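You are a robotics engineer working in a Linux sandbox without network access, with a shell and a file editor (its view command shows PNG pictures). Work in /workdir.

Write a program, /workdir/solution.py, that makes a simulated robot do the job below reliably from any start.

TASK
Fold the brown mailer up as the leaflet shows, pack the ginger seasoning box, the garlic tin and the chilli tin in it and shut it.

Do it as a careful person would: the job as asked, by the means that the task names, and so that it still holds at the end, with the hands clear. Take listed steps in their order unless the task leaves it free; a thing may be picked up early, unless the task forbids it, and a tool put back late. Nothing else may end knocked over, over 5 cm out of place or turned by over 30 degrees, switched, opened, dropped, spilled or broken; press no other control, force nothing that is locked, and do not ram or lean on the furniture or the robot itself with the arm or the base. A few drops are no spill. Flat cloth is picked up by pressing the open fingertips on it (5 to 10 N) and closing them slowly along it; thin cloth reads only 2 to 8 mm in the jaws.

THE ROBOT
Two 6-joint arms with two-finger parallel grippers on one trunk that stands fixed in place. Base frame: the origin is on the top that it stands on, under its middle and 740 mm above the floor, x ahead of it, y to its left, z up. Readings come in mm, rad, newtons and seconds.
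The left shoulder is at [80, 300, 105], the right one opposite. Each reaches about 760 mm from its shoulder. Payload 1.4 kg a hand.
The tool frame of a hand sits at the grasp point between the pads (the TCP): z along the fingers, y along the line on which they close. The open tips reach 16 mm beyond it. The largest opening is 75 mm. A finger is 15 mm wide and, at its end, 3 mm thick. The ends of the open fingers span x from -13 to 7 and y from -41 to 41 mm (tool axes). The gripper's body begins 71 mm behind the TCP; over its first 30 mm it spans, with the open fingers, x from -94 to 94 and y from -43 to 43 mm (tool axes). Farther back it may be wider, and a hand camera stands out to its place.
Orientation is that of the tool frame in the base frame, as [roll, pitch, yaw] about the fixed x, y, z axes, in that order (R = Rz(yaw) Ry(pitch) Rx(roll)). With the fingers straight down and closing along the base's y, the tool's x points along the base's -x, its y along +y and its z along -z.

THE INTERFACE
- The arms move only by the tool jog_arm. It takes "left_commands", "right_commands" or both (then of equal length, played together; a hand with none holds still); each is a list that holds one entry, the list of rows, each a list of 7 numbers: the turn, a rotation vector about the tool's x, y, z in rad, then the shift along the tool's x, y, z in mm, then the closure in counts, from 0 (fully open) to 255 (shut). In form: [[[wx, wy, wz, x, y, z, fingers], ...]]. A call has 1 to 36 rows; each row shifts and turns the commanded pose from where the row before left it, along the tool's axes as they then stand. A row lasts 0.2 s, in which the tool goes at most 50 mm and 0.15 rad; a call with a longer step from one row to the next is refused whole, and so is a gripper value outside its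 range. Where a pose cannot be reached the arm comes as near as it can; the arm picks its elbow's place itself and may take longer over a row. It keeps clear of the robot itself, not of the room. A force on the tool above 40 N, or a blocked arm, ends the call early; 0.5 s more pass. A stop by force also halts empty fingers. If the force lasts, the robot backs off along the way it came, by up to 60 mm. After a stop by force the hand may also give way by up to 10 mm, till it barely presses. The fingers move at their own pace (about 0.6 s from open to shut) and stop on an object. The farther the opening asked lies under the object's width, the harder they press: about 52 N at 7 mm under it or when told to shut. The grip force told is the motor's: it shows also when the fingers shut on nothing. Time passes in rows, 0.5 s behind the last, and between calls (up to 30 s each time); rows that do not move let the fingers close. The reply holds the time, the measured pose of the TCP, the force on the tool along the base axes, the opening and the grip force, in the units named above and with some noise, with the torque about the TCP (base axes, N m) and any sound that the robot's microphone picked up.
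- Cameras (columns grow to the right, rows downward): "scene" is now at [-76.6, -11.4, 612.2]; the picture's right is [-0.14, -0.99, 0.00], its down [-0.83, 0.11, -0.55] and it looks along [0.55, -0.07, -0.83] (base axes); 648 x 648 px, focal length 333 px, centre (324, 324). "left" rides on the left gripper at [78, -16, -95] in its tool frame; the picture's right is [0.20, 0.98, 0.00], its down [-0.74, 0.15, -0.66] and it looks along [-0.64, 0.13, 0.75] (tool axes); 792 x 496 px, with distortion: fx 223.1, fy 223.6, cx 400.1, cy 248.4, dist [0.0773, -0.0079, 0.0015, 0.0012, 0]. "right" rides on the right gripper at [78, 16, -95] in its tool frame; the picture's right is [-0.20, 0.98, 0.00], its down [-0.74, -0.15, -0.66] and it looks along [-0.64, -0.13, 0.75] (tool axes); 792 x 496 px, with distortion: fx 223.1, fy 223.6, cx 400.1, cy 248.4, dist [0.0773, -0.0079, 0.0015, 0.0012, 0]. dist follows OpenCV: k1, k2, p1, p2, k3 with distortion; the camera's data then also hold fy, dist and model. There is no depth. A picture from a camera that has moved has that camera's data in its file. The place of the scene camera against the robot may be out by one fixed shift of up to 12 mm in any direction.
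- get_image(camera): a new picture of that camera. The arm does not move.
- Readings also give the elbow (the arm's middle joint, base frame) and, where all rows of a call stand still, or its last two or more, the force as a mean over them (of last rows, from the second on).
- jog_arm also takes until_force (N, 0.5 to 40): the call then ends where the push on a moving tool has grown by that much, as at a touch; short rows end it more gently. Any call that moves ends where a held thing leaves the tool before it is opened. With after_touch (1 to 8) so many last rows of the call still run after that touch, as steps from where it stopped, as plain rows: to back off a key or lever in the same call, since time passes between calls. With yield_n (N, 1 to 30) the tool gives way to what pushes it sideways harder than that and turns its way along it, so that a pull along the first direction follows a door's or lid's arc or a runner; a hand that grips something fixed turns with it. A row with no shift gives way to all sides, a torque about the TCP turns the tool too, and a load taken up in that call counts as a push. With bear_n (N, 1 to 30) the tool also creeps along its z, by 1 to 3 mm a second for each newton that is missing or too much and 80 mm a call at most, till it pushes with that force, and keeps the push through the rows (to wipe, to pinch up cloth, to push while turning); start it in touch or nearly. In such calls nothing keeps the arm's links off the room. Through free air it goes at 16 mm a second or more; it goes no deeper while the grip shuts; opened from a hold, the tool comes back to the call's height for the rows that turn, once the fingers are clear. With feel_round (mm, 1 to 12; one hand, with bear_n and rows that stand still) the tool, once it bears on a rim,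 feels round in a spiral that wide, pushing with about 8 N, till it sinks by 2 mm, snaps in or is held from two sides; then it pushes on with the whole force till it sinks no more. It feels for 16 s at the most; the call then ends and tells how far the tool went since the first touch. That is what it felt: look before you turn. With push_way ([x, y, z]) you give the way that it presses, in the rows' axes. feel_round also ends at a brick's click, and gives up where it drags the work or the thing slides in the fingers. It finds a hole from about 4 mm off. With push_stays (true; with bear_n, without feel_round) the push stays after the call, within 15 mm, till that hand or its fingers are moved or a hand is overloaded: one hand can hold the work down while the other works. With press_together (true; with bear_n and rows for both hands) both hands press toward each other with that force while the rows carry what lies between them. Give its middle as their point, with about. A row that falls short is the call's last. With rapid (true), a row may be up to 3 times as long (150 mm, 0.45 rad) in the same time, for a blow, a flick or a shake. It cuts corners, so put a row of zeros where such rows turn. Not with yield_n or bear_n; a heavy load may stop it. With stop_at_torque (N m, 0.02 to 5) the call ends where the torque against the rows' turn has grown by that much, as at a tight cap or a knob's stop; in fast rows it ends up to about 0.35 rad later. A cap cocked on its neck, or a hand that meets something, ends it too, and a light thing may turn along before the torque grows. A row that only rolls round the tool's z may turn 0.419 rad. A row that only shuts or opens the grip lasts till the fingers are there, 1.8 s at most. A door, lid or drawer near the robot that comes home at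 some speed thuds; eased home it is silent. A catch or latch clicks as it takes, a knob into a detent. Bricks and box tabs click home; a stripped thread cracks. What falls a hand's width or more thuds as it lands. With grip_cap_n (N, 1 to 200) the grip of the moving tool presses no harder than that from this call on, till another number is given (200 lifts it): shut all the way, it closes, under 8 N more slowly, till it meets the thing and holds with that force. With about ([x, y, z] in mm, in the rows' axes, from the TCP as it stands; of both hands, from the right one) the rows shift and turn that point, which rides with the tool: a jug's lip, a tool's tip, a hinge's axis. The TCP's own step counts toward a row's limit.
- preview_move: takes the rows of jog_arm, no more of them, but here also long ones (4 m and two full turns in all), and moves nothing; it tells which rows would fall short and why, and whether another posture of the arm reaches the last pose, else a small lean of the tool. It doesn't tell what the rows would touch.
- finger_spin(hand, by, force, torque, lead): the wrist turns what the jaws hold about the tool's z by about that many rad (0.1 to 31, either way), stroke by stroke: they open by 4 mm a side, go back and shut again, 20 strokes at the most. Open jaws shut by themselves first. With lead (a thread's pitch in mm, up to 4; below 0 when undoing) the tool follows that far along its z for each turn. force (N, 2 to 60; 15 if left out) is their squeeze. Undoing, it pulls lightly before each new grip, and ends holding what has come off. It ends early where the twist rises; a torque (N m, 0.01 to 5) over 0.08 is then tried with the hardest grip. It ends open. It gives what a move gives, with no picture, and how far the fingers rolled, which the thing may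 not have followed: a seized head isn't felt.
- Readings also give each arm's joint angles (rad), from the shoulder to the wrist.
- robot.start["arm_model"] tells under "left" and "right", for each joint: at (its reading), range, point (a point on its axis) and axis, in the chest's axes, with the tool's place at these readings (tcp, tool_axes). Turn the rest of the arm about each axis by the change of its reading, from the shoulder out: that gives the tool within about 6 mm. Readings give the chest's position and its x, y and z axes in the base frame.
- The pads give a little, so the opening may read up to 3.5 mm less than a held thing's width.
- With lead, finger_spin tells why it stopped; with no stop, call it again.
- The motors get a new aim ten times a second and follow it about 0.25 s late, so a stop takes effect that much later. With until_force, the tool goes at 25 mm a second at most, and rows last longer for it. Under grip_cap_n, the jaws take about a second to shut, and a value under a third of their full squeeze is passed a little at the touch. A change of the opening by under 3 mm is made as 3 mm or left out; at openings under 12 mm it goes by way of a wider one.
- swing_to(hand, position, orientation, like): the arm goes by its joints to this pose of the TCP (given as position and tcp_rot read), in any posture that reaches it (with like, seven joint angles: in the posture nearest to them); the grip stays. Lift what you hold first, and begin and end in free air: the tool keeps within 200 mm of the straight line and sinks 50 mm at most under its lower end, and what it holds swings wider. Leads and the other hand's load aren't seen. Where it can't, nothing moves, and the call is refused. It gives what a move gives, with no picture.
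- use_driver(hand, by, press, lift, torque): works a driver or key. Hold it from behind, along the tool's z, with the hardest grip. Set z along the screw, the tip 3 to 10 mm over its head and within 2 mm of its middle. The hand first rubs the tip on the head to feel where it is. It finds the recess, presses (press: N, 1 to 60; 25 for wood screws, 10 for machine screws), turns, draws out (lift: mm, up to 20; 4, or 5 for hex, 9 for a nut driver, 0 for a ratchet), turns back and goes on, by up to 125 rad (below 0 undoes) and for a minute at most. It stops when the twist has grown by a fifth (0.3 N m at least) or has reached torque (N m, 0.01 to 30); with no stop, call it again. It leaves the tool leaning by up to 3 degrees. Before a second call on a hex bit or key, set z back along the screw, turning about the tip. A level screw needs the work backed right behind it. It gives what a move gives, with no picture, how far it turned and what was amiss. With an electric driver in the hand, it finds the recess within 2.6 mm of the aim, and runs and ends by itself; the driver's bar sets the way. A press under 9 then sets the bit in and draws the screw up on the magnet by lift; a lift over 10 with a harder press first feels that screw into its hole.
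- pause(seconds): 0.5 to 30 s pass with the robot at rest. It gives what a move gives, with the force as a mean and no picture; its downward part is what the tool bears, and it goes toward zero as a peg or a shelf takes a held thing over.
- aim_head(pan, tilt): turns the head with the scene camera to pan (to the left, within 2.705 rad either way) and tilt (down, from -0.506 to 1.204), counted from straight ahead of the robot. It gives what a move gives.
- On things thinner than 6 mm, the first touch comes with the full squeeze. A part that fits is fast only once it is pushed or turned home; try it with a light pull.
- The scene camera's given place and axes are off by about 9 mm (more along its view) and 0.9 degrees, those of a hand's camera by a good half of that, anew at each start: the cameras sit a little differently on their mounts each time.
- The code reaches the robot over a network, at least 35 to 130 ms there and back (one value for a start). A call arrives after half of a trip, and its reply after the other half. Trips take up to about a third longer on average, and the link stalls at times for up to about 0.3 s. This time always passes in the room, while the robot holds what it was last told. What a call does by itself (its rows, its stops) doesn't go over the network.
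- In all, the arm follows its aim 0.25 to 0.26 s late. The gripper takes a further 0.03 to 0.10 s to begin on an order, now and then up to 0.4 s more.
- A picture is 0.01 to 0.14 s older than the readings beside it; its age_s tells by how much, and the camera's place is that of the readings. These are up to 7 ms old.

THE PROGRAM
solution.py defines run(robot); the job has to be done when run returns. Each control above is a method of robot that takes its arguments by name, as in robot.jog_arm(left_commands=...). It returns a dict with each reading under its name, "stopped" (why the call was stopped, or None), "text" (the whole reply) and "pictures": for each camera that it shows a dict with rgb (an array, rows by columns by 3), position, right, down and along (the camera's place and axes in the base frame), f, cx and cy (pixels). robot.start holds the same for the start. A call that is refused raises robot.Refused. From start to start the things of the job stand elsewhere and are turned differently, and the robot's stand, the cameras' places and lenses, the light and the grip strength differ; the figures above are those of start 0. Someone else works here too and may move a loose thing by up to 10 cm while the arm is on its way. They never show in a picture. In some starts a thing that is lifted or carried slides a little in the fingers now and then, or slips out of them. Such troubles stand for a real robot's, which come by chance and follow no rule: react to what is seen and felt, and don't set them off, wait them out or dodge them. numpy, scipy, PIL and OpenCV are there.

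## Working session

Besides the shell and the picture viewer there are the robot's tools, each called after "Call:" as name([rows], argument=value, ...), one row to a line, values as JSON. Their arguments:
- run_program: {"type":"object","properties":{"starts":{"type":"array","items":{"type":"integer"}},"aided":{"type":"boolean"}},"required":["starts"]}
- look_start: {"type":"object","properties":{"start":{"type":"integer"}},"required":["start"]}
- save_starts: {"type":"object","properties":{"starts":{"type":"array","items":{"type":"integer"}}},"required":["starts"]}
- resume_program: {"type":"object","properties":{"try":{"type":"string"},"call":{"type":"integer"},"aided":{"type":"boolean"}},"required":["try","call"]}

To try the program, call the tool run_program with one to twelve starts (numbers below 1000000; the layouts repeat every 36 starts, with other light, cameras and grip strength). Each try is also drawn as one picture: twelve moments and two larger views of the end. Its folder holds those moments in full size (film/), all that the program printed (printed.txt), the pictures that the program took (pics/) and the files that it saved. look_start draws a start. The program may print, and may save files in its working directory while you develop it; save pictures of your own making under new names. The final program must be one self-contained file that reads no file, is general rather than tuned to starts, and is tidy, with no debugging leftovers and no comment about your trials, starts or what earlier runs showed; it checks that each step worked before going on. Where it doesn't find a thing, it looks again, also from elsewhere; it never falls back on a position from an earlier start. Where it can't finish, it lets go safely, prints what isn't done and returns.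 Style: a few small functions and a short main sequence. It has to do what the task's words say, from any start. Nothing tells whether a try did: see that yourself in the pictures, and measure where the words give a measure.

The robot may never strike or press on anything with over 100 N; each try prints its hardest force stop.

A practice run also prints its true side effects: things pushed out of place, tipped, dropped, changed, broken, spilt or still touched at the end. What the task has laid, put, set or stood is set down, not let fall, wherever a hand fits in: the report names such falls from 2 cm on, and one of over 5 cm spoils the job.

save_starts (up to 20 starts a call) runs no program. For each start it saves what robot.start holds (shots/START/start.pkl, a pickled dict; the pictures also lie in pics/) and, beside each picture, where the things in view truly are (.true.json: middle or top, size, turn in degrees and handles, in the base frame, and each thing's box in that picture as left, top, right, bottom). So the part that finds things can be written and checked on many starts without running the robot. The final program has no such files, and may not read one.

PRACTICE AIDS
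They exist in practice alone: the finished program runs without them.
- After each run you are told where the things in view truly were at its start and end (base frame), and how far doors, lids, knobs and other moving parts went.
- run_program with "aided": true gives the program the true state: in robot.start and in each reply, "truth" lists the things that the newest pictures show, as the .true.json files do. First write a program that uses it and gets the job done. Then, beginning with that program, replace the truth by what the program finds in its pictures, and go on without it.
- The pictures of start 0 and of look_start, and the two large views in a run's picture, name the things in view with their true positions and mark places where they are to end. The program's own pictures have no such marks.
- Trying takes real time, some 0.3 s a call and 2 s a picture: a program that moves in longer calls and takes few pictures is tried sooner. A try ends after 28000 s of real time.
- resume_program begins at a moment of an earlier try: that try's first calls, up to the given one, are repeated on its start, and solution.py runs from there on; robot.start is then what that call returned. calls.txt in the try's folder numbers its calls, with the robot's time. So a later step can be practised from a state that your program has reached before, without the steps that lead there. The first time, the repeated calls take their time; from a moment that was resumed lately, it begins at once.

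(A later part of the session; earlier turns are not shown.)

View /workdir/out/a.png

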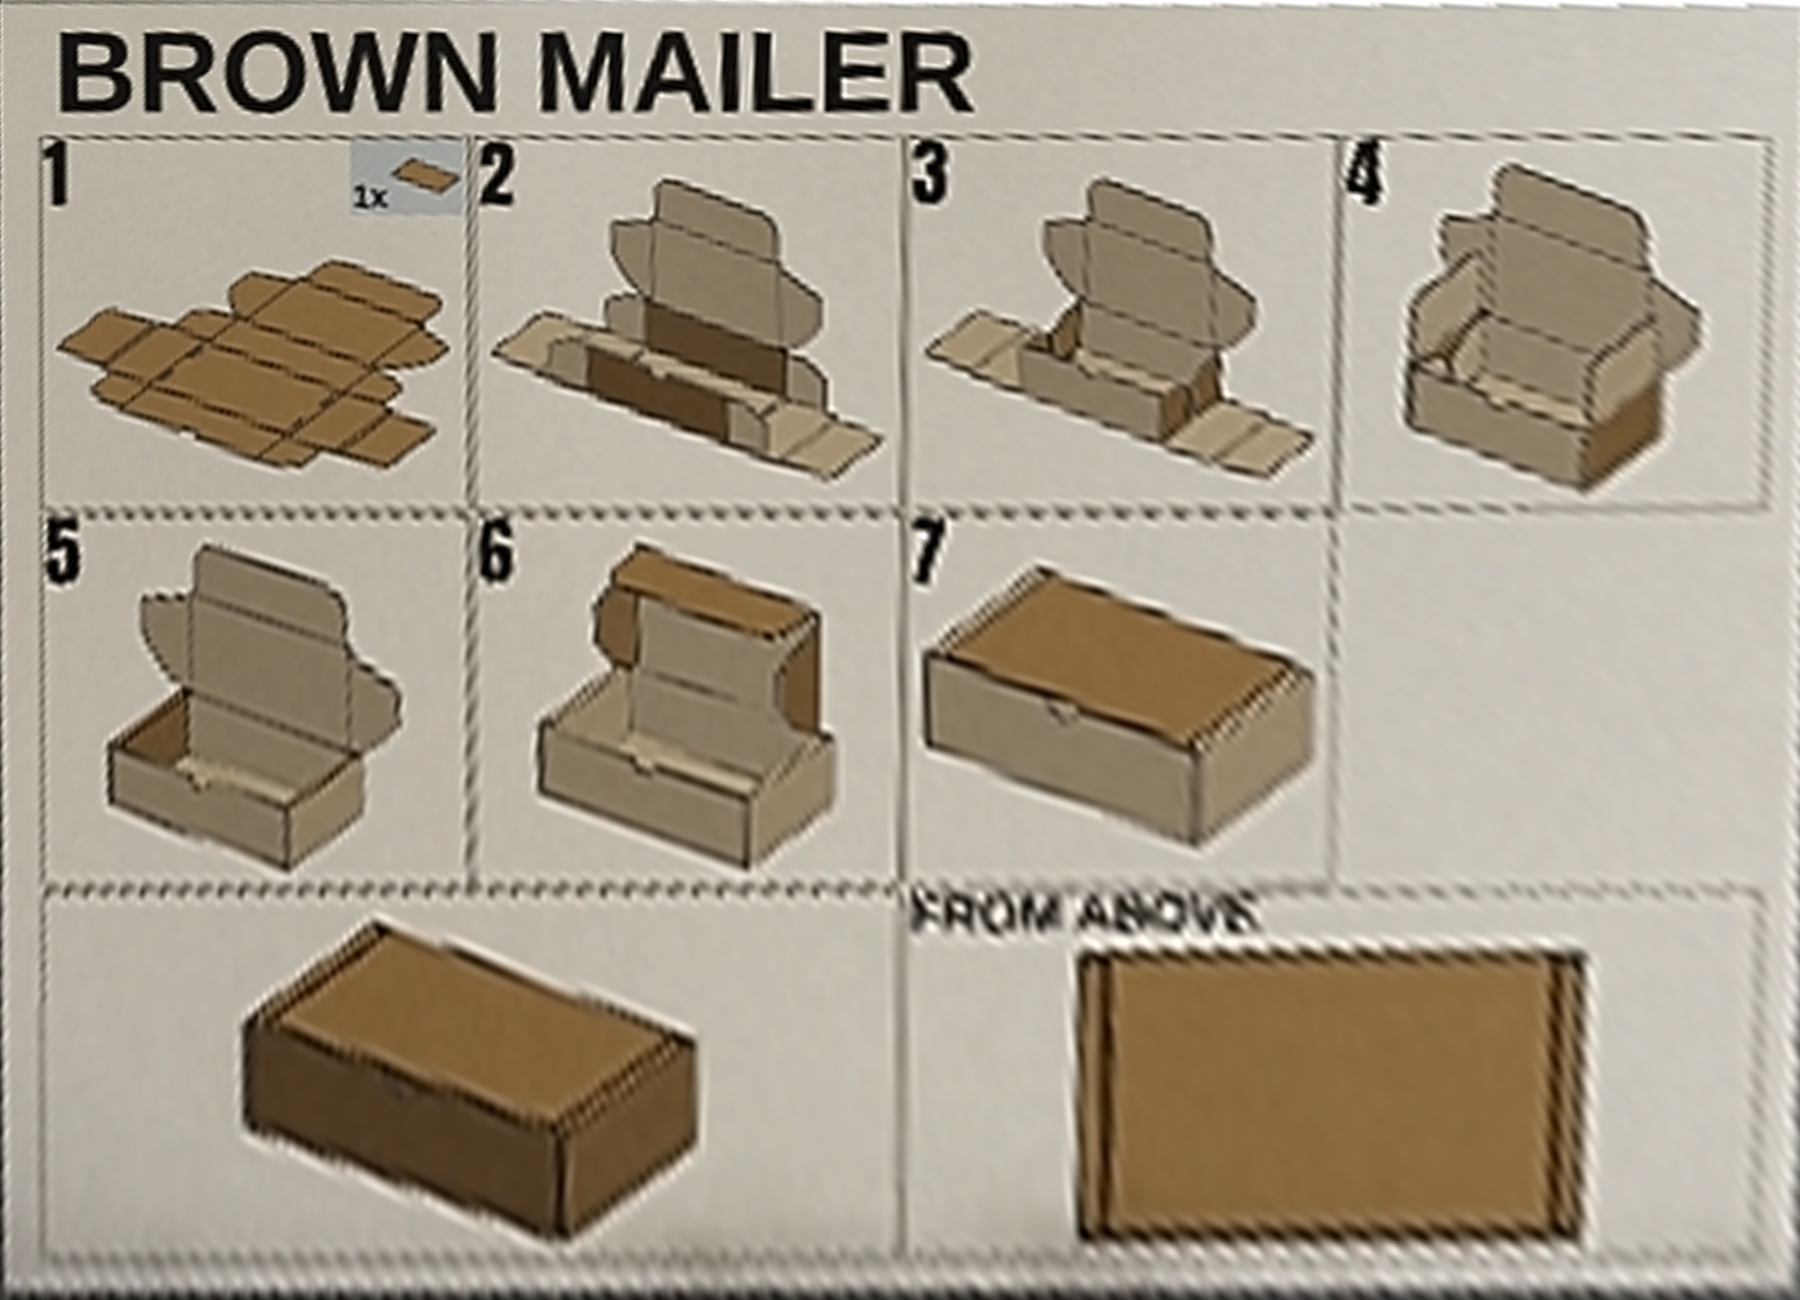

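```bash
cd /workdir
cat > lib0.py <<'E'
import numpy as np
from scipy.spatial.transform import Rotation as Rot
def rpy(r): return Rot.from_euler('xyz',r).as_matrix()
def rv(v): return Rot.from_rotvec(v).as_matrix()
def logr(R): return Rot.from_matrix(R).as_rotvec()
DOWN=np.diag([-1.,1,-1])
class Kin:
    def __init__(s,m,chest=(0,0,105)):
        s.idx=[0,1,3,4,5,6]
        s.at=np.array(m['at'])[s.idx]; s.rng=np.array(m['range'])[s.idx]
        s.pt=np.array(m['point'])[s.idx]+chest; s.ax=np.array(m['axis'])[s.idx]
        s.ax/=np.linalg.norm(s.ax,axis=1)[:,None]
        s.tcp=np.array(m['tcp'])+chest; s.R0=np.array(m['tool_axes']).T
    def fk(s,q):
        R=np.eye(3);t=np.zeros(3)
        for i in range(6):
            Ri=rv(s.ax[i]*(q[i]-s.at[i])); ti=s.pt[i]-Ri@s.pt[i]
            t=R@ti+t; R=R@Ri
        return R@s.tcp+t, R@s.R0
E
cat > solution.py <<'E'
import sys, os, time
print(os.getcwd(), sys.path, __file__ if '__file__' in globals() else None)
sys.path.insert(0,'/workdir')
from lib0 import *
np.set_printoptions(precision=1,suppress=True,linewidth=200)
def run(robot):
    K={h:Kin(robot.start['arm_model'][h]) for h in('left','right')}
    cmd={h:[np.array(robot.start[h+'_position']),rpy(robot.start[h+'_tcp_rot'])] for h in K}
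    def rep(r,h):
        p=np.array(r[h+'_position']);R=rpy(r[h+'_tcp_rot'])
        q=np.array(r[h+'_joint angles'])[K[h].idx]
        pf,Rf=K[h].fk(q)
        print(h,'t',r['clock'],'real %.1f'%(time.time()-t0),'p',p,'p-cmd',p-cmd[h][0],'rot-cmd',np.degrees(logr(R@cmd[h][1].T)),'fk-p',pf-p,np.degrees(logr(Rf@R.T)),'F',r[h+'_wrist_force'],'q',np.degrees(q),r['stopped'])
    def go(h,p,R,g=0,n=None,**kw):
        p0,R0=cmd[h]; p=np.array(p,float)
        w=logr(R0.T@R)
        n=n or int(max(np.linalg.norm(p-p0)/30,np.linalg.norm(w)/0.12))+1
        rows=[];Rc=R0
        for i in range(n):
            rows.append(list(w/n)+list(Rc.T@(p-p0)/n)+[g]); Rc=Rc@rv(w/n)
        cmd[h]=[p,R]
        r=robot.jog_arm(**{h+'_commands':[[[float(x) for x in row] for row in rows]]},**kw)
        rep(r,h); return r
    t0=time.time()
    h='right'
    for i in range(3): go(h,*cmd[h])
    r=go(h,[300,-200,130],DOWN); print(r['text'])
    for i in range(3): go(h,*cmd[h])
    go(h,[300,-100,130],DOWN)
    go(h,[300,-100,60],DOWN)
    go(h,[300,-100,62],DOWN)
    go(h,[300,-100,64],DOWN)
    go(h,[300,-100,66],DOWN)
    go(h,[300,-100,68],DOWN)
    go(h,[300,-100,70],DOWN)
    for i in range(6): go(h,[300+2*i,-100,70],DOWN)
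    for i in range(6): go(h,[310-2*i,-100,70],DOWN)
    r=robot.pause(seconds=3); rep(r,h)
    go(h,[220,0,130],DOWN)
    robot.get_image(camera='right'); print('real %.1f'%(time.time()-t0))
    go(h,[220,0,130],rv([0,0,1.0])@DOWN)
    robot.get_image(camera='right')
    go(h,[220,0,130],rv([0,0,1.57])@DOWN)
    robot.get_image(camera='right')
    go('left',[300,200,130],rv([0,0,-1.57])@DOWN)
    robot.get_image(camera='left')
    robot.get_image(camera='right')
    robot.get_image(camera='scene')
    go(h,[220,0,130],rv([0,0,0.7])@DOWN)
    robot.get_image(camera='left')
    go(h,[220,0,130],rv([0,0,0])@DOWN)
    robot.get_image(camera='left')
    go(h,[220,0,130],rv([0,0,0])@DOWN,g=255)
    robot.get_image(camera='left')
    robot.get_image(camera='right')
    robot.get_image(camera='scene')
    print('real %.1f'%(time.time()-t0))
E
```

```text
(no output)
```

Call:
run_program(starts=[21], aided=true)

```text
start 21: the program ran to its end; ended at 38 s after 45 calls; force stops 0; side effects: none; picture: runs/004_start21/film.png
truly, at the start (base frame, mm): brown mailer middle [212.0, 38.0, 2.0], turned 127.0 degrees; ginger seasoning box middle [291.0, 302.0, 17.0], turned 28.0 degrees; brown mailer inside top [209.0, 35.0, 3.0], turned 127.0 degrees; garlic tin middle [249.0, 382.0, 17.0], turned 28.0 degrees; chilli tin middle [207.0, 462.0, 17.0], turned 28.0 degrees; white prep board middle [249.0, 382.0, 4.0], turned 28.0 degrees; brown mailer left inner wall middle [332.0, -122.0, 2.0], turned to 0.0 degrees (shut 90.0, open 0.0); brown mailer right front ear middle [209.0, 186.0, 2.0], turned to -0.0 degrees (shut 90.0, open 0.0); brown mailer left wall top middle [311.0, -94.0, 2.0], turned to 0.0 degrees (shut 90.0, open 0.0); brown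 mailer front wall middle [282.0, 90.0, 2.0], turned to 0.0 degrees (shut 90.0, open 0.0); brown mailer left outer wall middle [290.0, -66.0, 2.0], turned to -0.0 degrees (shut 90.0, open 0.0); brown mailer left back ear middle [215.0, -110.0, 2.0], turned to 0.0 degrees (shut 90.0, open 0.0); brown mailer left front ear middle [354.0, -6.0, 2.0], turned to -0.0 degrees (shut 90.0, open 0.0); brown mailer left lid wing middle [139.0, -156.0, 2.0], turned to 0.0 degrees (shut 90.0, open 0.0); brown mailer right outer wall middle [134.0, 141.0, 2.0], turned to -0.0 degrees (shut 90.0, open 0.0); brown mailer right wall top middle [113.0, 169.0, 2.0], turned to 0.0 degrees (shut 90.0, open 0.0)
truly, at the end (base frame, mm): brown mailer middle [212.0, 38.0, 2.0], turned 127.0 degrees; ginger seasoning box middle [291.0, 302.0, 17.0], turned 28.0 degrees; brown mailer inside top [209.0, 35.0, 3.0], turned 127.0 degrees; garlic tin middle [249.0, 382.0, 17.0], turned 28.0 degrees; brown mailer back wall middle [142.0, -15.0, 2.0], turned to -0.0 degrees (shut 90.0, open 0.0); brown mailer right front ear middle [209.0, 186.0, 2.0], turned to -0.0 degrees (shut 90.0, open 0.0); brown mailer left outer wall middle [290.0, -66.0, 2.0], turned to -0.0 degrees (shut 90.0, open 0.0); brown mailer front wall middle [282.0, 90.0, 2.0], turned to 0.0 degrees (shut 90.0, open 0.0); brown mailer left back ear middle [215.0, -110.0, 2.0], turned to 0.0 degrees (shut 90.0, open 0.0); brown mailer left front ear middle [354.0, -6.0, 2.0], turned to -0.0 degrees (shut 90.0, open 0.0); brown mailer left wall top middle [311.0, -94.0, 2.0], turned to 0.0 degrees (shut 90.0, open 0.0); brown mailer right outer wall middle [134.0, 141.0, 2.0], turned to -0.0 degrees (shut 90.0, open 0.0);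 brown mailer lid middle [73.0, -67.0, 2.0], turned to -0.0 degrees (shut 90.0, open 0.0); brown mailer right back ear middle [71.0, 81.0, 2.0], turned to 0.0 degrees (shut 90.0, open 0.0); brown mailer left inner wall middle [332.0, -122.0, 2.0], turned to 0.0 degrees (shut 90.0, open 0.0); brown mailer left lid wing middle [139.0, -156.0, 2.0], turned to 0.0 degrees (shut 90.0, open 0.0)
truly, parts that move: brown mailer left inner wall turns from 90 (shut) to 0 (open) degrees: 0 at the start, 0 to 0 on the way, 0 at the end; brown mailer right front ear turns from 90 (shut) to 0 (open) degrees: -0 at the start, -0 to -0 on the way, -0 at the end; brown mailer left wall top turns from 90 (shut) to 0 (open) degrees: 0 at the start, 0 to 0 on the way, 0 at the end; brown mailer front wall turns from 90 (shut) to 0 (open) degrees: 0 at the start, 0 to 0 on the way, 0 at the end; brown mailer left outer wall turns from 90 (shut) to 0 (open) degrees: -0 at the start, -0 to -0 on the way, -0 at the end; brown mailer left back ear turns from 90 (shut) to 0 (open) degrees: 0 at the start, 0 to 0 on the way, 0 at the end; brown mailer left front ear turns from 90 (shut) to 0 (open) degrees: -0 at the start, -0 to -0 on the way, -0 at the end; brown mailer left lid wing turns from 90 (shut) to 0 (open) degrees: 0 at the start, 0 to 0 on the way, 0 at the end
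94.7 65.9 89.8 34.8] None
right t 18.8 real 26.9 p [309.4 -98.   70.4] p-cmd [1.4 2.  0.4] rot-cmd [ 0.4 -0.2 -0.4] fk-p [ 0.2 -0.1  0.1] [-0.   0.  -0.1] F [0.4, 0.6, 0.2] q [34.4 19.  94.7 65.9 89.8 34.9] None
right t 19.6 real 27.5 p [307.8 -97.5  70. ] p-cmd [1.8 2.5 0. ] rot-cmd [ 0.3 -0.1 -0.2] fk-p [ 0.3 -0.1 -0.1] [-0.   0.  -0.1] F [1.9, 0.3, 1.3] q [34.6 19.  94.9 65.9 89.8 34.9] None
right t 20.3 real 28.2 p [304.8 -98.   69.7] p-cmd [ 0.8  2.  -0.3] rot-cmd [0.2 0.1 0. ] fk-p [-0.1  0.  -0.1] [-0.  0. -0.] F [1.6, 1.5, 0.1] q [34.9 18.6 95.5 65.9 89.8 34.9] None
right t 21.1 real 28.9 p [302.2 -98.2  70.2] p-cmd [0.2 1.8 0.2] rot-cmd [0.2 0.2 0.2] fk-p [-0.2 -0.1 -0.4] [-0.1  0.1  0. ] F [1.9, 1.0, 0.3] q [35.1 18.2 96.  65.9 89.8 34.9] None
right t 21.9 real 29.5 p [299.8 -98.6  70.4] p-cmd [-0.2  1.4  0.4] rot-cmd [0.1 0.2 0.3] fk-p [0.3 0.1 0.2] [ 0.1 -0.1  0.1] F [2.7, 0.5, 0.3] q [35.3 17.7 96.5 65.8 89.8 34.9] None
right t 25.4 real 33.5 p [299.5 -98.7  70.4] p-cmd [-0.5  1.3  0.4] rot-cmd [0.1 0.2 0.3] fk-p [ 0.2 -0.  -0.2] [ 0.  0. -0.] F [1.6, 1.8, 0.7] q [35.3 17.7 96.6 65.8 89.8 35. ] None
right t 27.0 real 35.5 p [221.5   2.6 128.7] p-cmd [ 1.5  2.6 -1.3] rot-cmd [ 1.1 -0.4  1. ] fk-p [ 0.3 -0.4  0.1] [-0.  -0.  -0.1] F [-1.5, -2.7, -0.8] q [55.7 19.9 80.2 78.8 89.7 54.8] None
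real 37.3
right t 29.4 real 40.3 p [218.4   1.7 130.1] p-cmd [-1.6  1.7  0.1] rot-cmd [ 0.6 -0.  -1.5] fk-p [0.2 0.3 0.2] [ 0.  -0.1  0.1] F [-1.7, -2.5, -1.4] q [61.5 25.  72.7 81.7 89.8  5.6] None
right t 31.1 real 43.5 p [219.9   1.6 129.3] p-cmd [-0.1  1.6 -0.7] rot-cmd [ 0.1  0.3 -1.6] fk-p [-0.2  0.3  0.1] [ 0.  -0.1 -0. ] F [1.5, 2.4, 0.6] q [ 64.9  24.7  73.4  81.9  89.7 -23.4] None
left t 34.5 real 48.3 p [297.8 199.  128.3] p-cmd [-2.2 -1.  -1.7] rot-cmd [-0.2  0.7  1.5] fk-p [-0.3 -0.1 -0.1] [ 0.   0.  -0.1] F [1.5, -2.3, 0.5] q [ 31.    2.  101.8  76.7  89.5 -57.6] None
right t 35.5 real 53.6 p [219.5   0.1 130. ] p-cmd [-0.5  0.1  0. ] rot-cmd [ 0.2  0.1 49.2] fk-p [-0.1 -0.3 -0.1] [-0.  -0.   0.1] F [1.8, 2.1, 0.5] q [ 65.   24.2  74.   81.8  89.8 -24.4] None
right t 36.4 real 55.9 p [219.4   0.2 129.9] p-cmd [-0.6  0.2 -0.1] rot-cmd [ 0.3  0.1 89.3] fk-p [-0.1 -0.4  0. ] [-0. -0. -0.] F [1.0, 2.3, 0.6] q [ 65.   24.2  74.   81.8  89.8 -24.3] None
right t 37.6 real 59.0 p [220.2   1.5 130.8] p-cmd [0.2 1.5 0.8] rot-cmd [ 0.3 -0.2 89.2] fk-p [-0.   0.4 -0.4] [-0.  0. -0.] F [-1.3, -1.9, -1.1] q [ 65.   24.5  73.4  81.9  89.8 -24.2] None
real 62.8
```

```bash
cd /workdir; head -42 runs/004_start21/printed.txt | cut -c1-230; ls runs/004_start21/pics | grep png
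```

```text
right t 0.8 real 1.3 p [ 399.6 -297.2  130.5] p-cmd [0.  0.2 0. ] rot-cmd [0. 0. 0.] fk-p [-0.4 -0.2  0.4] [ 0.  0. -0.] F [-0.3, 0.0, 0.8] q [ 0.2 24.7 73.  81.8 89.6  0.7] None
right t 1.6 real 2.6 p [ 399.6 -297.2  130.5] p-cmd [0.  0.2 0. ] rot-cmd [0. 0. 0.] fk-p [-0.4 -0.2  0.4] [ 0.  0. -0.] F [0.1, 0.1, -0.5] q [ 0.2 24.7 73.  81.8 89.6  0.7] None
right t 2.4 real 3.8 p [ 399.6 -297.2  130.5] p-cmd [0.  0.2 0. ] rot-cmd [0. 0. 0.] fk-p [-0.4 -0.2  0.4] [ 0.  0. -0.] F [0.1, 0.2, -0.3] q [ 0.2 24.7 73.  81.8 89.6  0.7] None
right t 3.9 real 6.0 p [ 297.9 -202.3  130.4] p-cmd [-2.1 -2.3  0.4] rot-cmd [0.4 0.6 1.2] fk-p [ 0.   0.  -0.2] [-0.  0.  0.] F [1.7, 0.3, 0.6] q [19.   6.2 97.  77.3 89.5 17.8] None
clock: 3.9
left_position: [399.3, 296.2, 130.7]
left_tcp_rot: [-3.131, 0.007, -3.135]
left_wrist_force: [-0.1, 0.1, -0.5]
left_wrist_torque: [0.03, 0.0, 0.0]
left_finger_gap: 75.1
left_gripper_force: 0.0
left_joint angles: [0.005, 0.433, 0.0, 1.272, 1.429, 1.56, 0.012]
left_elbow: [191.0, 298.8, 345.1]
right_position: [297.9, -202.3, 130.4]
right_tcp_rot: [3.135, -0.01, -3.121]
right_wrist_force: [1.7, 0.3, 0.6]
right_wrist_torque: [-0.03, 0.0, 0.01]
right_finger_gap: 75.1
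right_gripper_force: 0.0
right_joint angles: [0.332, 0.108, 0.0, 1.693, 1.349, 1.562, 0.311]
right_elbow: [105.8, -284.1, 368.0]
right joints allow a turn about the tool's z of: [1.745, -2.443]
chest position: [-0.2, -0.0, 104.9]
chest axes: [[1.0, 0.0, 0.0], [0.0, 1.0, 0.0], [0.0, 0.0, 1.0]]
head pan, tilt: [0.417, 1.183]
right t 4.7 real 7.2 p [ 298.  -201.3  130.2] p-cmd [-2.  -1.3  0.2] rot-cmd [0.3 0.4 0.5] fk-p [-0.2 -0.1 -0.1] [ 0.1  0.1 -0. ] F [1.8, 1.1, 0.7] q [19.1  6.  97.2 77.1 89.5 18.6] None
right t 5.5 real 8.4 p [ 297.9 -201.3  130.2] p-cmd [-2.1 -1.3  0.2] rot-cmd [0.3 0.4 0.5] fk-p [-0.1 -0.1 -0.1] [ 0.1  0.1 -0. ] F [1.6, 0.9, 1.0] q [19.1  6.  97.2 77.1 89.5 18.6] None
right t 6.2 real 10.1 p [ 297.9 -201.4  130.2] p-cmd [-2.1 -1.4  0.2] rot-cmd [0.3 0.4 0.5] fk-p [-0.1 -0.  -0.1] [ 0.1  0.1 -0. ] F [3.1, 0.8, 0.6] q [19.1  6.  97.2 77.1 89.5 18.6] None
right t 7.6 real 11.8 p [301.9 -98.5 131.5] p-cmd [1.9 1.5 1.5] rot-cmd [ 0.7 -0.4  1. ] fk-p [ 0.3  0.3 -0. ] [0.1 0.  0. ] F [-1.9, -0.9, -1.2] q [35.1 16.7 83.9 78.7 89.6 34.1] None
right t 8.8 real 13.6 p [ 295.4 -101.6   62.7] p-cmd [-4.6 -1.6  2.7] rot-cmd [-0.4  1.   0.3] fk-p [-0.1  0.   0.1] [-0.  0. -0.] F [0.8, -0.1, 0.8] q [35.3 17.8 98.3 64.9 89.7 35. ] None
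right t 9.6 real 14.5 p [298.5 -99.5  61.9] p-cmd [-1.5  0.5 -0.1] rot-cmd [0.1 0.3 0.3] fk-p [ 0.3 -0.4  0. ] [ 0.   0.  -0.1] F [-2.0, -1.2, -0.2] q [35.2 17.9 98.3 64.  89.7 35. ] None
right t 10.3 real 15.5 p [299.4 -99.   63. ] p-cmd [-0.6  1.  -1. ] rot-cmd [0.2 0.1 0.3] fk-p [ 0.4 -0.2  0. ] [ 0.1 -0.  -0.1] F [-1.0, -0.6, -1.8] q [35.2 17.8 98.1 64.  89.7 35. ] None
right t 11.1 real 16.6 p [300.5 -98.4  64.7] p-cmd [ 0.5  1.6 -1.3] rot-cmd [0.3 0.  0.3] fk-p [ 0.  -0.3  0. ] [ 0.1 -0.  -0.1] F [-1.7, -0.9, -0.2] q [35.2 17.8 97.7 64.3 89.7 35. ] None
right t 11.9 real 18.5 p [301.1 -98.1  67. ] p-cmd [ 1.1  1.9 -1. ] rot-cmd [ 0.4 -0.1  0.3] fk-p [ 0.  -0.2  0.1] [-0.   0.1 -0.1] F [-0.5, -1.3, -0.7] q [35.2 17.8 97.1 64.8 89.7 35. ] None
right t 12.6 real 19.4 p [300.1 -98.4  67.6] p-cmd [ 0.1  1.6 -2.4] rot-cmd [0.2 0.1 0.3] fk-p [0.2 0.1 0.1] [ 0.  -0.1 -0. ] F [-1.3, -1.3, -1.4] q [35.3 17.8 97.  65.1 89.8 35. ] None
right t 13.4 real 20.4 p [300.  -98.4  67.7] p-cmd [ 0.   1.6 -2.3] rot-cmd [0.2 0.1 0.3] fk-p [0.3 0.1 0. ] [ 0.  -0.1 -0. ] F [-0.8, 0.0, -1.8] q [35.3 17.8 97.  65.1 89.8 35. ] None
right t 14.2 real 21.4 p [301.6 -98.2  69.6] p-cmd [-0.4  1.8 -0.4] rot-cmd [ 0.3 -0.1  0.2] fk-p [-0.  -0.4 -0.2] [0.  0.1 0. ] F [-1.4, -1.0, -1.1] q [35.1 17.8 96.6 65.4 89.8 34.9] None
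right t 14.9 real 22.4 p [303.2 -98.2  69.7] p-cmd [-0.8  1.8 -0.3] rot-cmd [ 0.4 -0.2 -0. ] fk-p [-0.1 -0.1 -0.1] [-0.   0.1  0.1] F [-2.7, -0.6, 0.3] q [35.  18.  96.3 65.4 89.8 34.9] None
right t 15.7 real 23.3 p [305.7 -97.9  70.4] p-cmd [-0.3  2.1  0.4] rot-cmd [ 0.4 -0.2 -0.1] fk-p [ 0.  -0.1 -0.2] [0. 0. 0.] F [-2.6, -0.6, -0.3] q [34.8 18.4 95.6 65.6 89.8 34.9] None
right t 16.5 real 24.0 p [307.1 -97.7  69.9] p-cmd [-0.9  2.3 -0.1] rot-cmd [ 0.4 -0.1 -0.3] fk-p [ 0.3 -0.4 -0.2] [-0.1  0.   0. ] F [-1.9, -1.1, -0.1] q [34.6 18.8 95.2 65.7 89.8 34.9] None
right t 17.2 real 25.3 p [309.9 -98.4  70.2] p-cmd [-0.1  1.6  0.2] rot-cmd [ 0.4 -0.2 -0.5] fk-p [-0.2  0.  -0. ] [-0.1  0.1 -0.1] F [-2.2, -0.6, -0.6] q [34.3 19.1 94.7 65.9 89.8 34.9] None
000_left.png
000_right.png
000_scene.png
034_right.png
036_right.png
038_right.png
041_left.png
042_right.png
043_scene.png
045_left.png
047_left.png
049_left.png
050_right.png
051_scene.png
```

```bash
cd /workdir; cat > tools/mont.py <<'E'
import sys
from PIL import Image, ImageDraw
def mont(files,out,cols=2,w=792):
    ims=[Image.open(f).convert('RGB') for f in files]
    ims=[i.resize((w,int(i.height*w/i.width)),Image.LANCZOS) if i.width>i.height else i.resize((int(w*0.8),int(w*0.8)),Image.LANCZOS) for i in ims]
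    rows=[ims[i:i+cols] for i in range(0,len(ims),cols)]
    H=sum(max(i.height for i in r) for r in rows); W=max(sum(i.width for i in r) for r in rows)
    M=Image.new('RGB',(W,H)); y=0;k=0
    for r in rows:
        x=0
        for i in r:
            M.paste(i,(x,y)); ImageDraw.Draw(M).text((x+4,y+2),files[k].split('/')[-1][:-4],fill=(255,0,0),font_size=16); x+=i.width;k+=1
        y+=max(i.height for i in r)
    M.save(out)
if __name__=='__main__':
    cols=int(sys.argv[1]); w=int(sys.argv[2]); mont(sys.argv[3:],'/workdir/out/a.png',cols,w)
E
cd runs/004_start21/pics; python3 ../../../tools/mont.py 2 792 034_right.png 038_right.png 041_left.png 042_right.png 049_left.png 050_right.png 043_scene.png 051_scene.png
```

```text
(no output)
```

View /workdir/out/a.png

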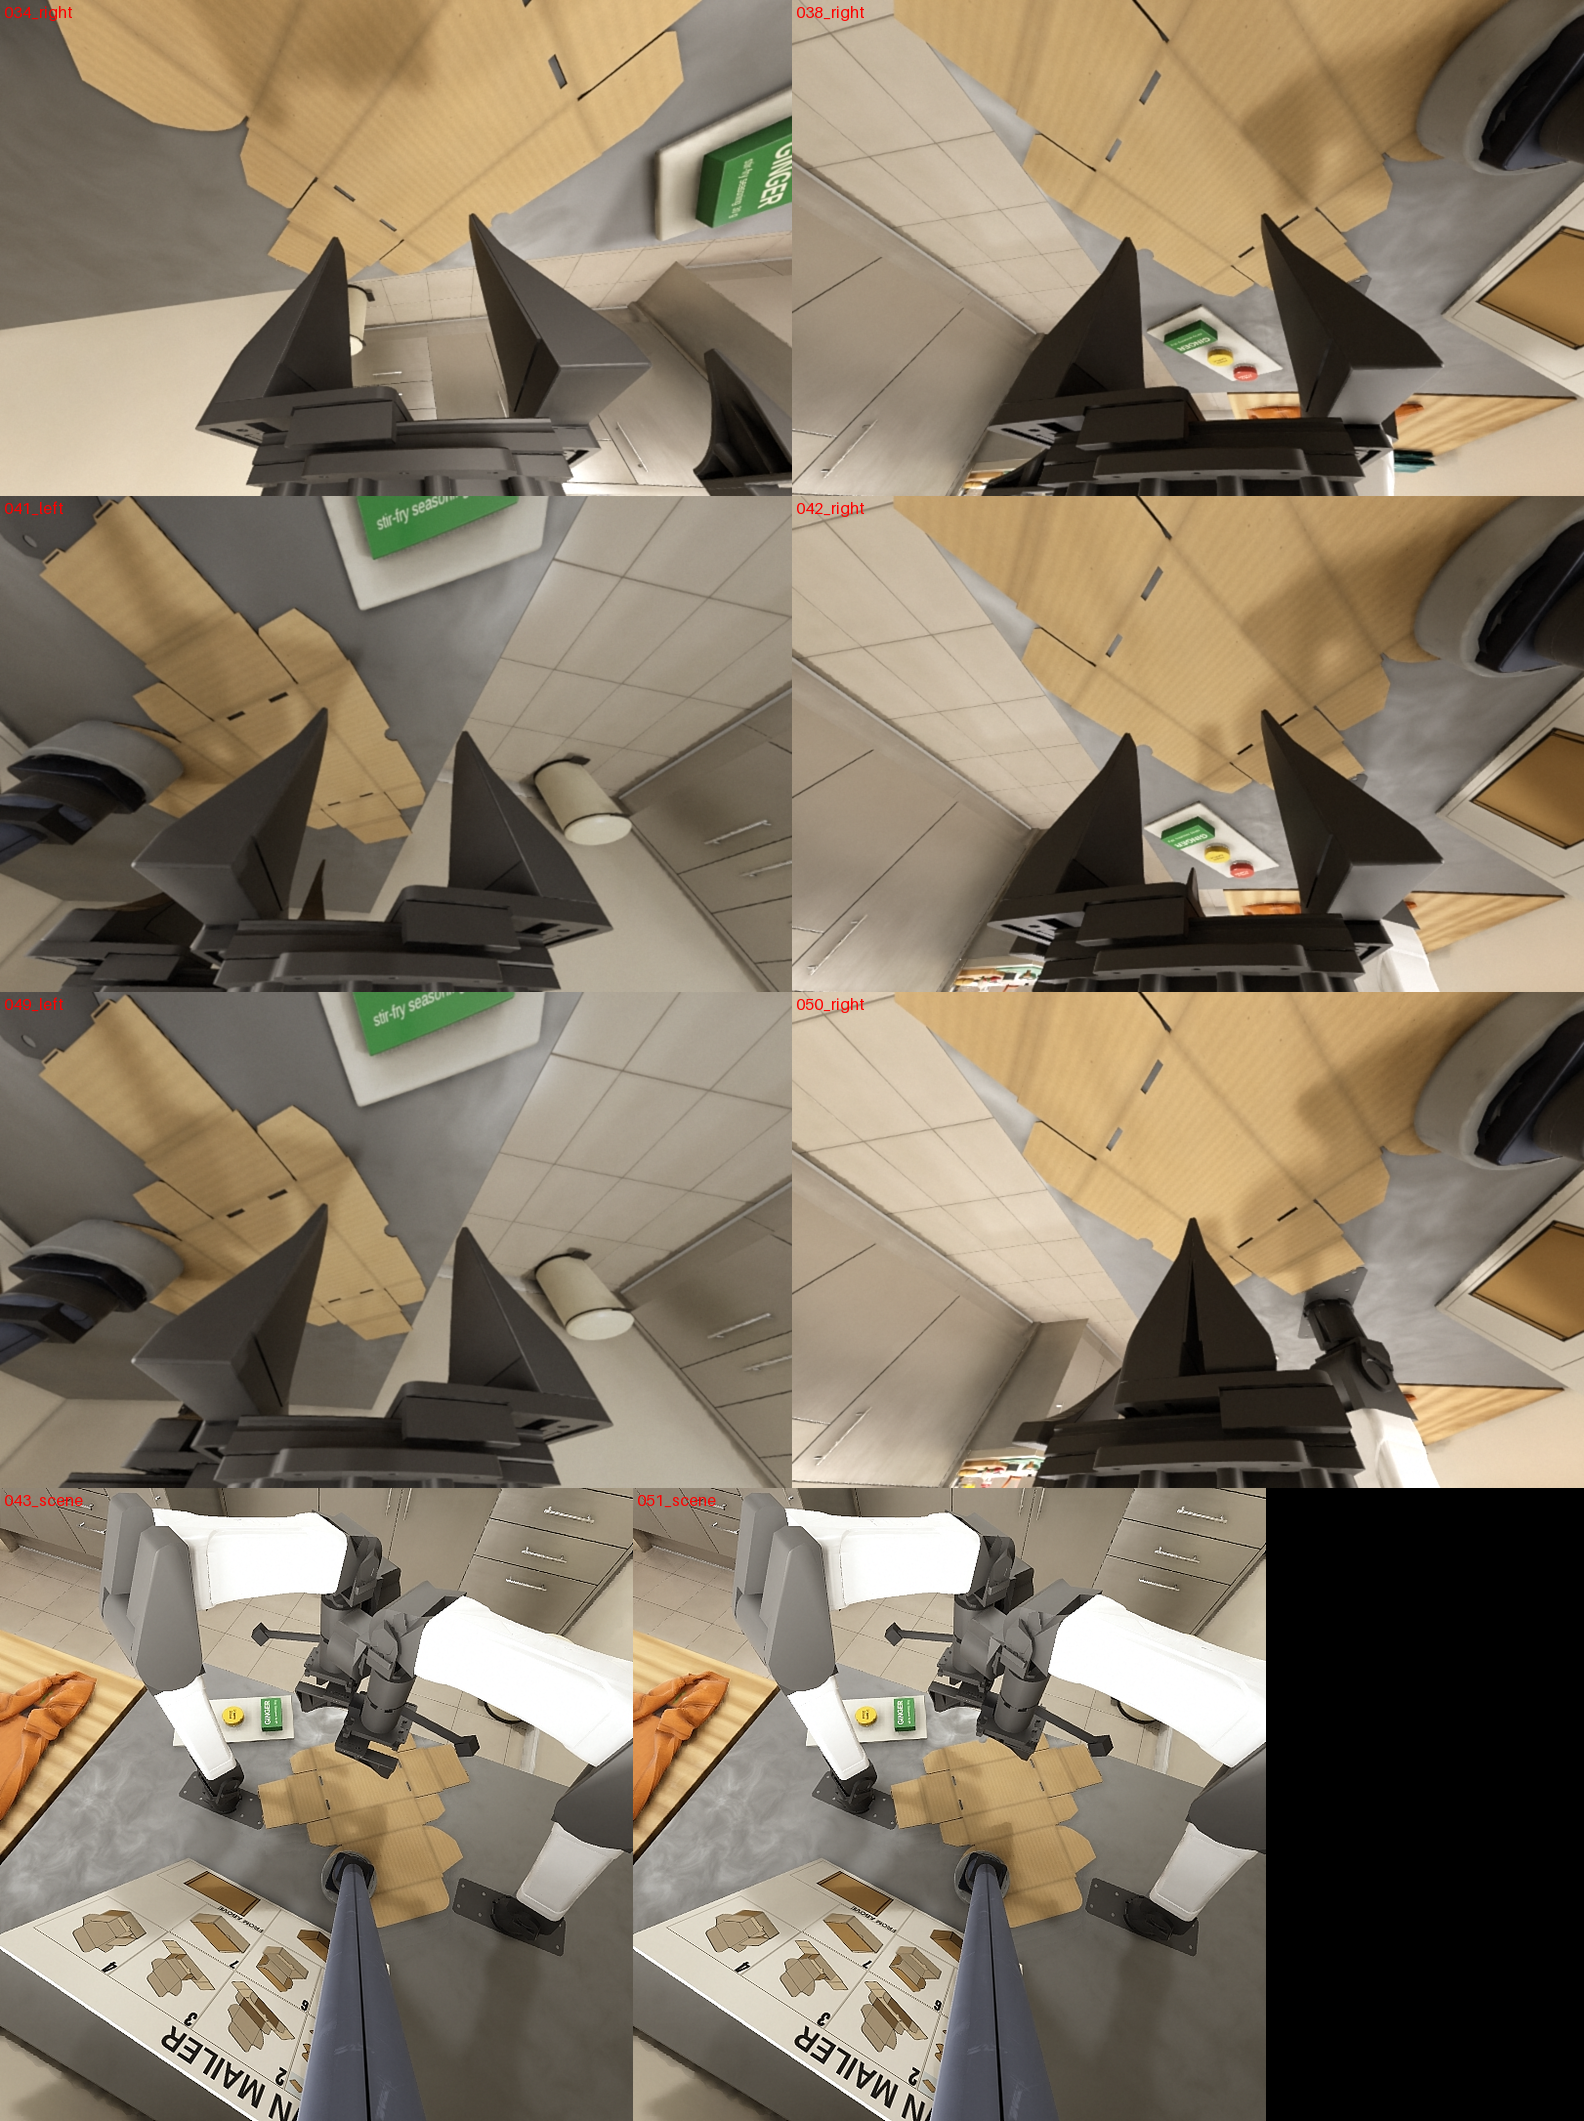

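```bash
cd /workdir; cat > tools/cam.py <<'E'
import json, numpy as np, cv2
from PIL import Image
def load(f):
    p=json.load(open(f[:-4]+'.json')); p['rgb']=np.array(Image.open(f).convert('RGB'))
    for k in('position','right','down','along'): p[k]=np.array(p[k],float)
    return p
def proj(p,X,C=None,R=None):
    R=np.array([p['right'],p['down'],p['along']]) if R is None else R
    C=p['position'] if C is None else C
    Y=(X-C)@R.T; z=np.maximum(Y[...,2],1e-3); x=Y[...,0]/z; y=Y[...,1]/z
    if 'dist' in p:
        k1,k2,p1,p2,k3=p['dist']; r2=np.minimum(x*x+y*y,5.0); f=1+k1*r2+k2*r2*r2
        x,y=x*f+2*p1*x*y+p2*(r2+2*x*x), y*f+p1*(r2+2*y*y)+2*p2*x*y
    return np.stack([x*p['f']+p['cx'],y*p.get('fy',p['f'])+p['cy']],-1)
def rect(p,c,yaw,s=2,ur=(-310,150),vr=(-250,250),z=3,C=None,R=None):
    # box frame: u to front, v along yaw. picture: up = +u, left = +v
    ev=np.array([np.cos(yaw),np.sin(yaw),0]); eu=np.array([ev[1],-ev[0],0])
    u=ur[1]-np.arange((ur[1]-ur[0])*s)/s; v=vr[1]-np.arange((vr[1]-vr[0])*s)/s
    X=np.array([c[0],c[1],z])+u[:,None,None]*eu+v[None,:,None]*ev
    m=proj(p,X,C,R).astype(np.float32)
    return cv2.remap(p['rgb'],m[...,0],m[...,1],cv2.INTER_CUBIC)
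E
python3 -c "
import sys; sys.path.insert(0,'tools')
from cam import *
ims=[rect(load('runs/004_start21/pics/'+f+'.png'),(212,38),np.radians(127),s=1.6) for f in ['034_right','038_right','041_left','043_scene']]
Image.fromarray(np.vstack([np.hstack(ims[:2]),np.hstack(ims[2:])])).save('out/a.png')
"
```

```text
(no output)
```

View /workdir/out/a.png

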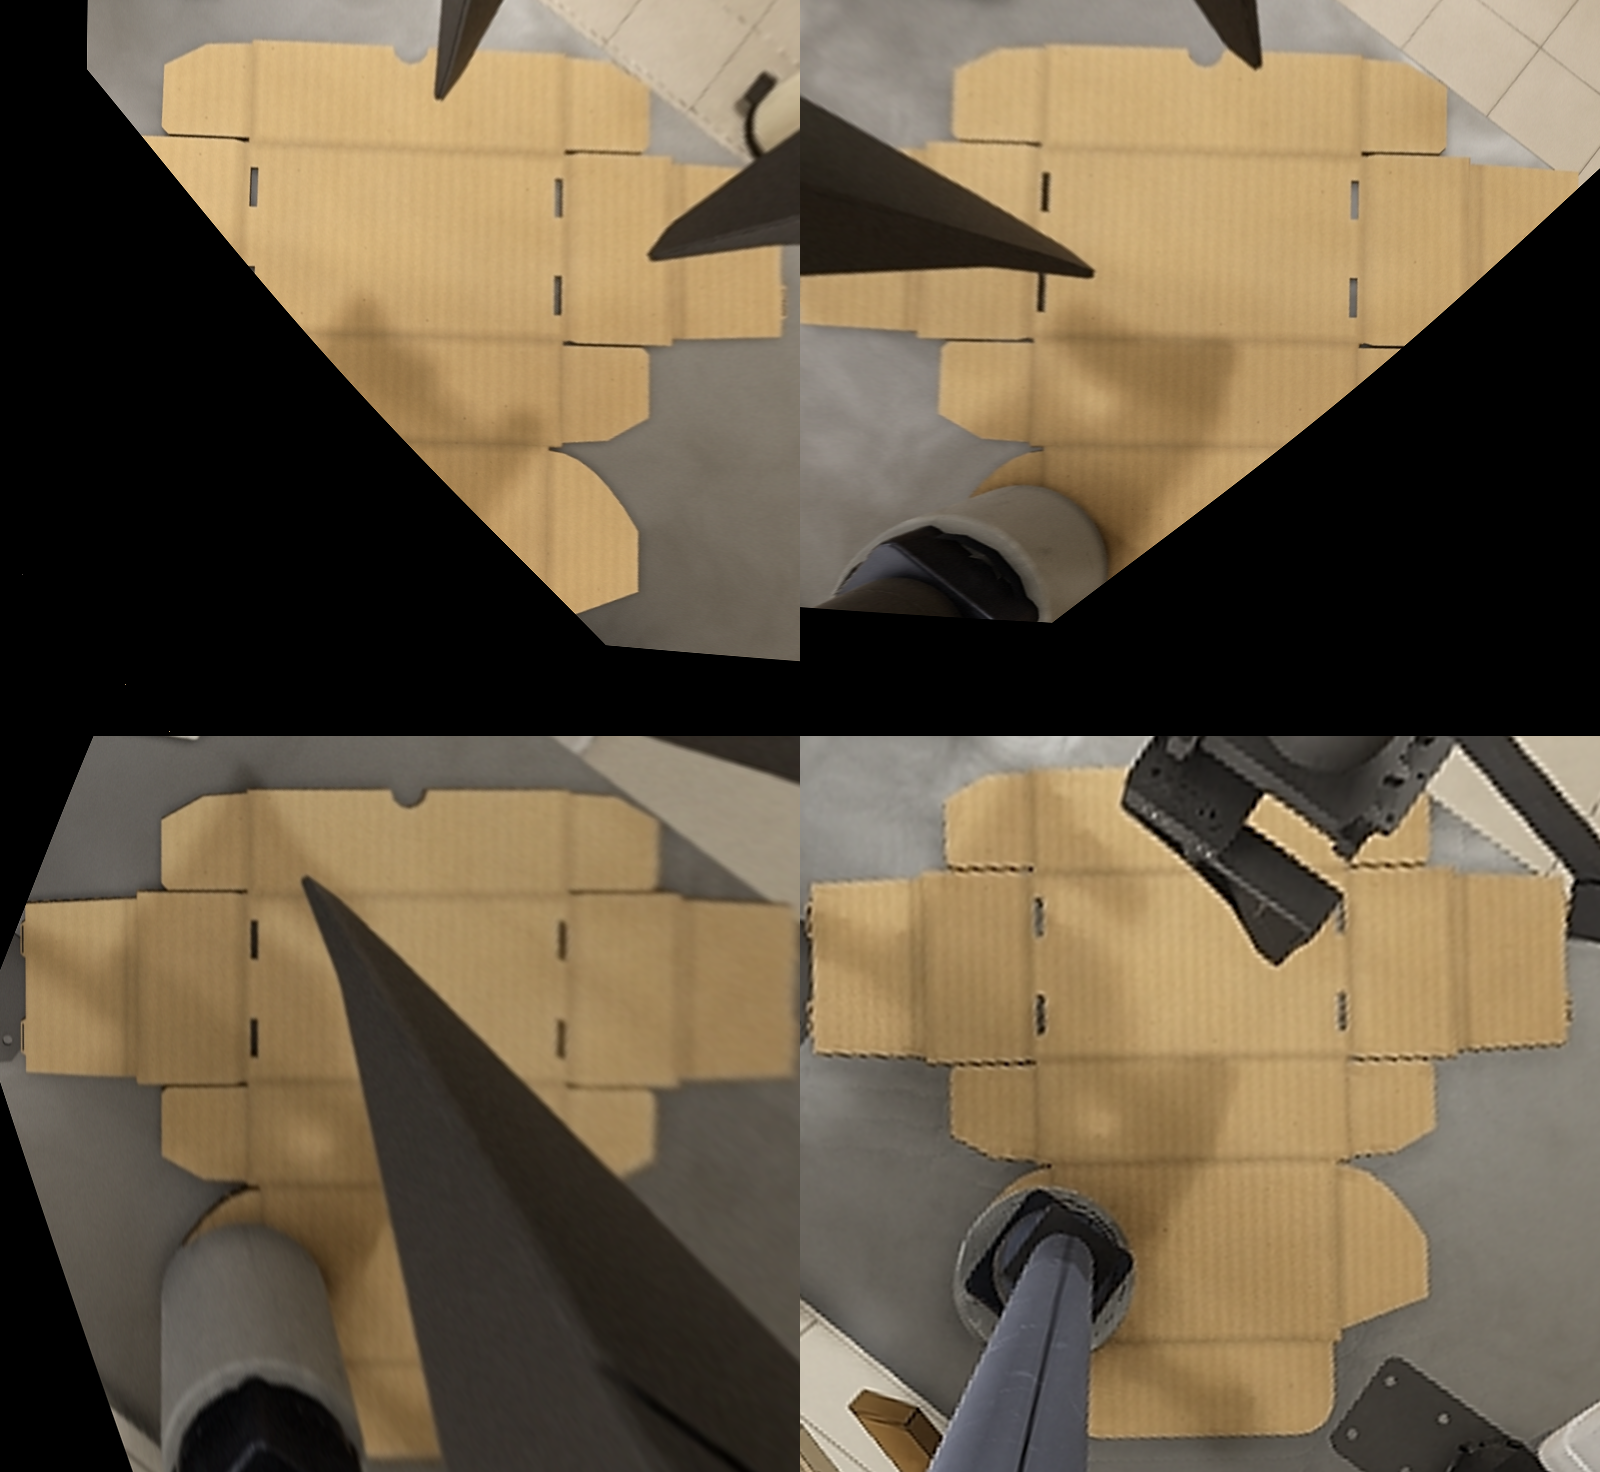

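```bash
cd /workdir; python3 -c "
import pickle, numpy as np
from lib0 import *
np.set_printoptions(precision=2,suppress=True,linewidth=200)
for s in (0,5,21):
  d=pickle.load(open(f'shots/{s}/start.pkl','rb'))
  for h in ('left','right'):
    k=Kin(d['arm_model'][h])
    q0=np.array([0,0,np.pi/2,0,np.pi/2,0])
    R=np.eye(3);t=np.zeros(3);P=[];A=[]
    for i in range(6):
        P.append(R@k.pt[i]+t);A.append(R@k.ax[i])
        Ri=rv(k.ax[i]*(q0[i]-k.at[i])); ti=k.pt[i]-Ri@k.pt[i]
        t=R@ti+t; R=R@Ri
    if s==0 or h=='right':
        print(s,h,np.array(P).ravel()); print(np.array(A).ravel().round(3)); print(k.fk(q0)[0],k.fk(q0)[1].ravel().round(3))
    p=d['pictures'][h]; Rt=rpy(d[h+'_tcp_rot'])
    print(' cam',Rt.T@(p['position']-d[h+'_position']),Rt.T@p['right'],Rt.T@p['along'],p['f'],p['fy'],p['cx'],p['cy'],p['dist'].tolist())
"
```

```text
0 left [ 60.   300.    64.1   80.   299.98 105.    79.95 299.93 369.08 324.92 299.99 429.03 398.88 300.06 468.56 434.22 299.98 429.04]
[ 0.  0. -1. -0.  1.  0. -0.  1.  0. -0.  1.  0. -0. -0.  1. -1. -0. -0.]
[565.24 300.02 385.05] [ 0. -0.  1. -0.  1.  0. -1. -0.  0.]
 cam [ 77.   -15.7  -95.97] [ 0.2   0.98 -0.  ] [-0.64  0.13  0.75] 223.1 223.6 400.1 248.4 [0.0773, -0.0079, 0.0015, 0.0012, 0.0]
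0 right [  60.   -300.     64.1    80.   -299.97  105.     79.94 -299.97  369.06  324.94 -299.99  429.07  398.99 -300.04  468.62  434.25 -300.02  429.12]
[ 0.  0.  1.  0.  1.  0.  0.  1. -0.  0.  1.  0.  0. -0. -1.  1. -0.  0.]
[ 565.28 -300.06  385.07] [ 0.  0.  1.  0.  1. -0. -1.  0.  0.]
 cam [ 77.6   15.28 -94.5 ] [-0.2   0.98 -0.  ] [-0.64 -0.13  0.75] 223.1 223.6 400.1 248.4 [0.0773, -0.0079, 0.0015, 0.0012, 0.0]
 cam [ 77.27 -16.65 -96.07] [ 0.2   0.98 -0.  ] [-0.64  0.13  0.75] 223.1 223.6 400.1 248.4 [0.0773, -0.0079, 0.0015, 0.0012, 0.0]
5 right [  60.   -300.     64.1    80.   -299.99  105.     79.95 -300.01  369.03  325.02 -300.    429.05  399.06 -299.99  468.5   434.32 -300.01  429.  ]
[ 0.  0.  1.  0.  1.  0.  0.  1.  0.  0.  1. -0.  0. -0. -1.  1. -0.  0.]
[ 565.35 -300.01  385.05] [ 0.  0.  1.  0.  1. -0. -1.  0.  0.]
 cam [ 79.29  16.02 -94.48] [-0.2   0.98  0.  ] [-0.64 -0.13  0.75] 223.1 223.6 400.1 248.4 [0.0773, -0.0079, 0.0015, 0.0012, 0.0]
 cam [ 78.23 -15.4  -95.62] [0.2  0.98 0.  ] [-0.64  0.13  0.76] 223.1 223.6 400.1 248.4 [0.0773, -0.0079, 0.0015, 0.0012, 0.0]
21 right [  60.   -300.     64.1    80.   -299.97  105.     80.   -299.93  369.03  324.97 -299.96  429.04  398.92 -300.    468.58  434.27 -300.    429.07]
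[ 0.  0.  1.  0.  1.  0.  0.  1.  0.  0.  1.  0. -0.  0. -1.  1. -0.  0.]
[ 565.29 -300.06  385.1 ] [-0.  0.  1. -0.  1. -0. -1.  0.  0.]
 cam [ 77.18  16.16 -94.89] [-0.2   0.98  0.  ] [-0.64 -0.13  0.75] 223.1 223.6 400.1 248.4 [0.0773, -0.0079, 0.0015, 0.0012, 0.0]
```

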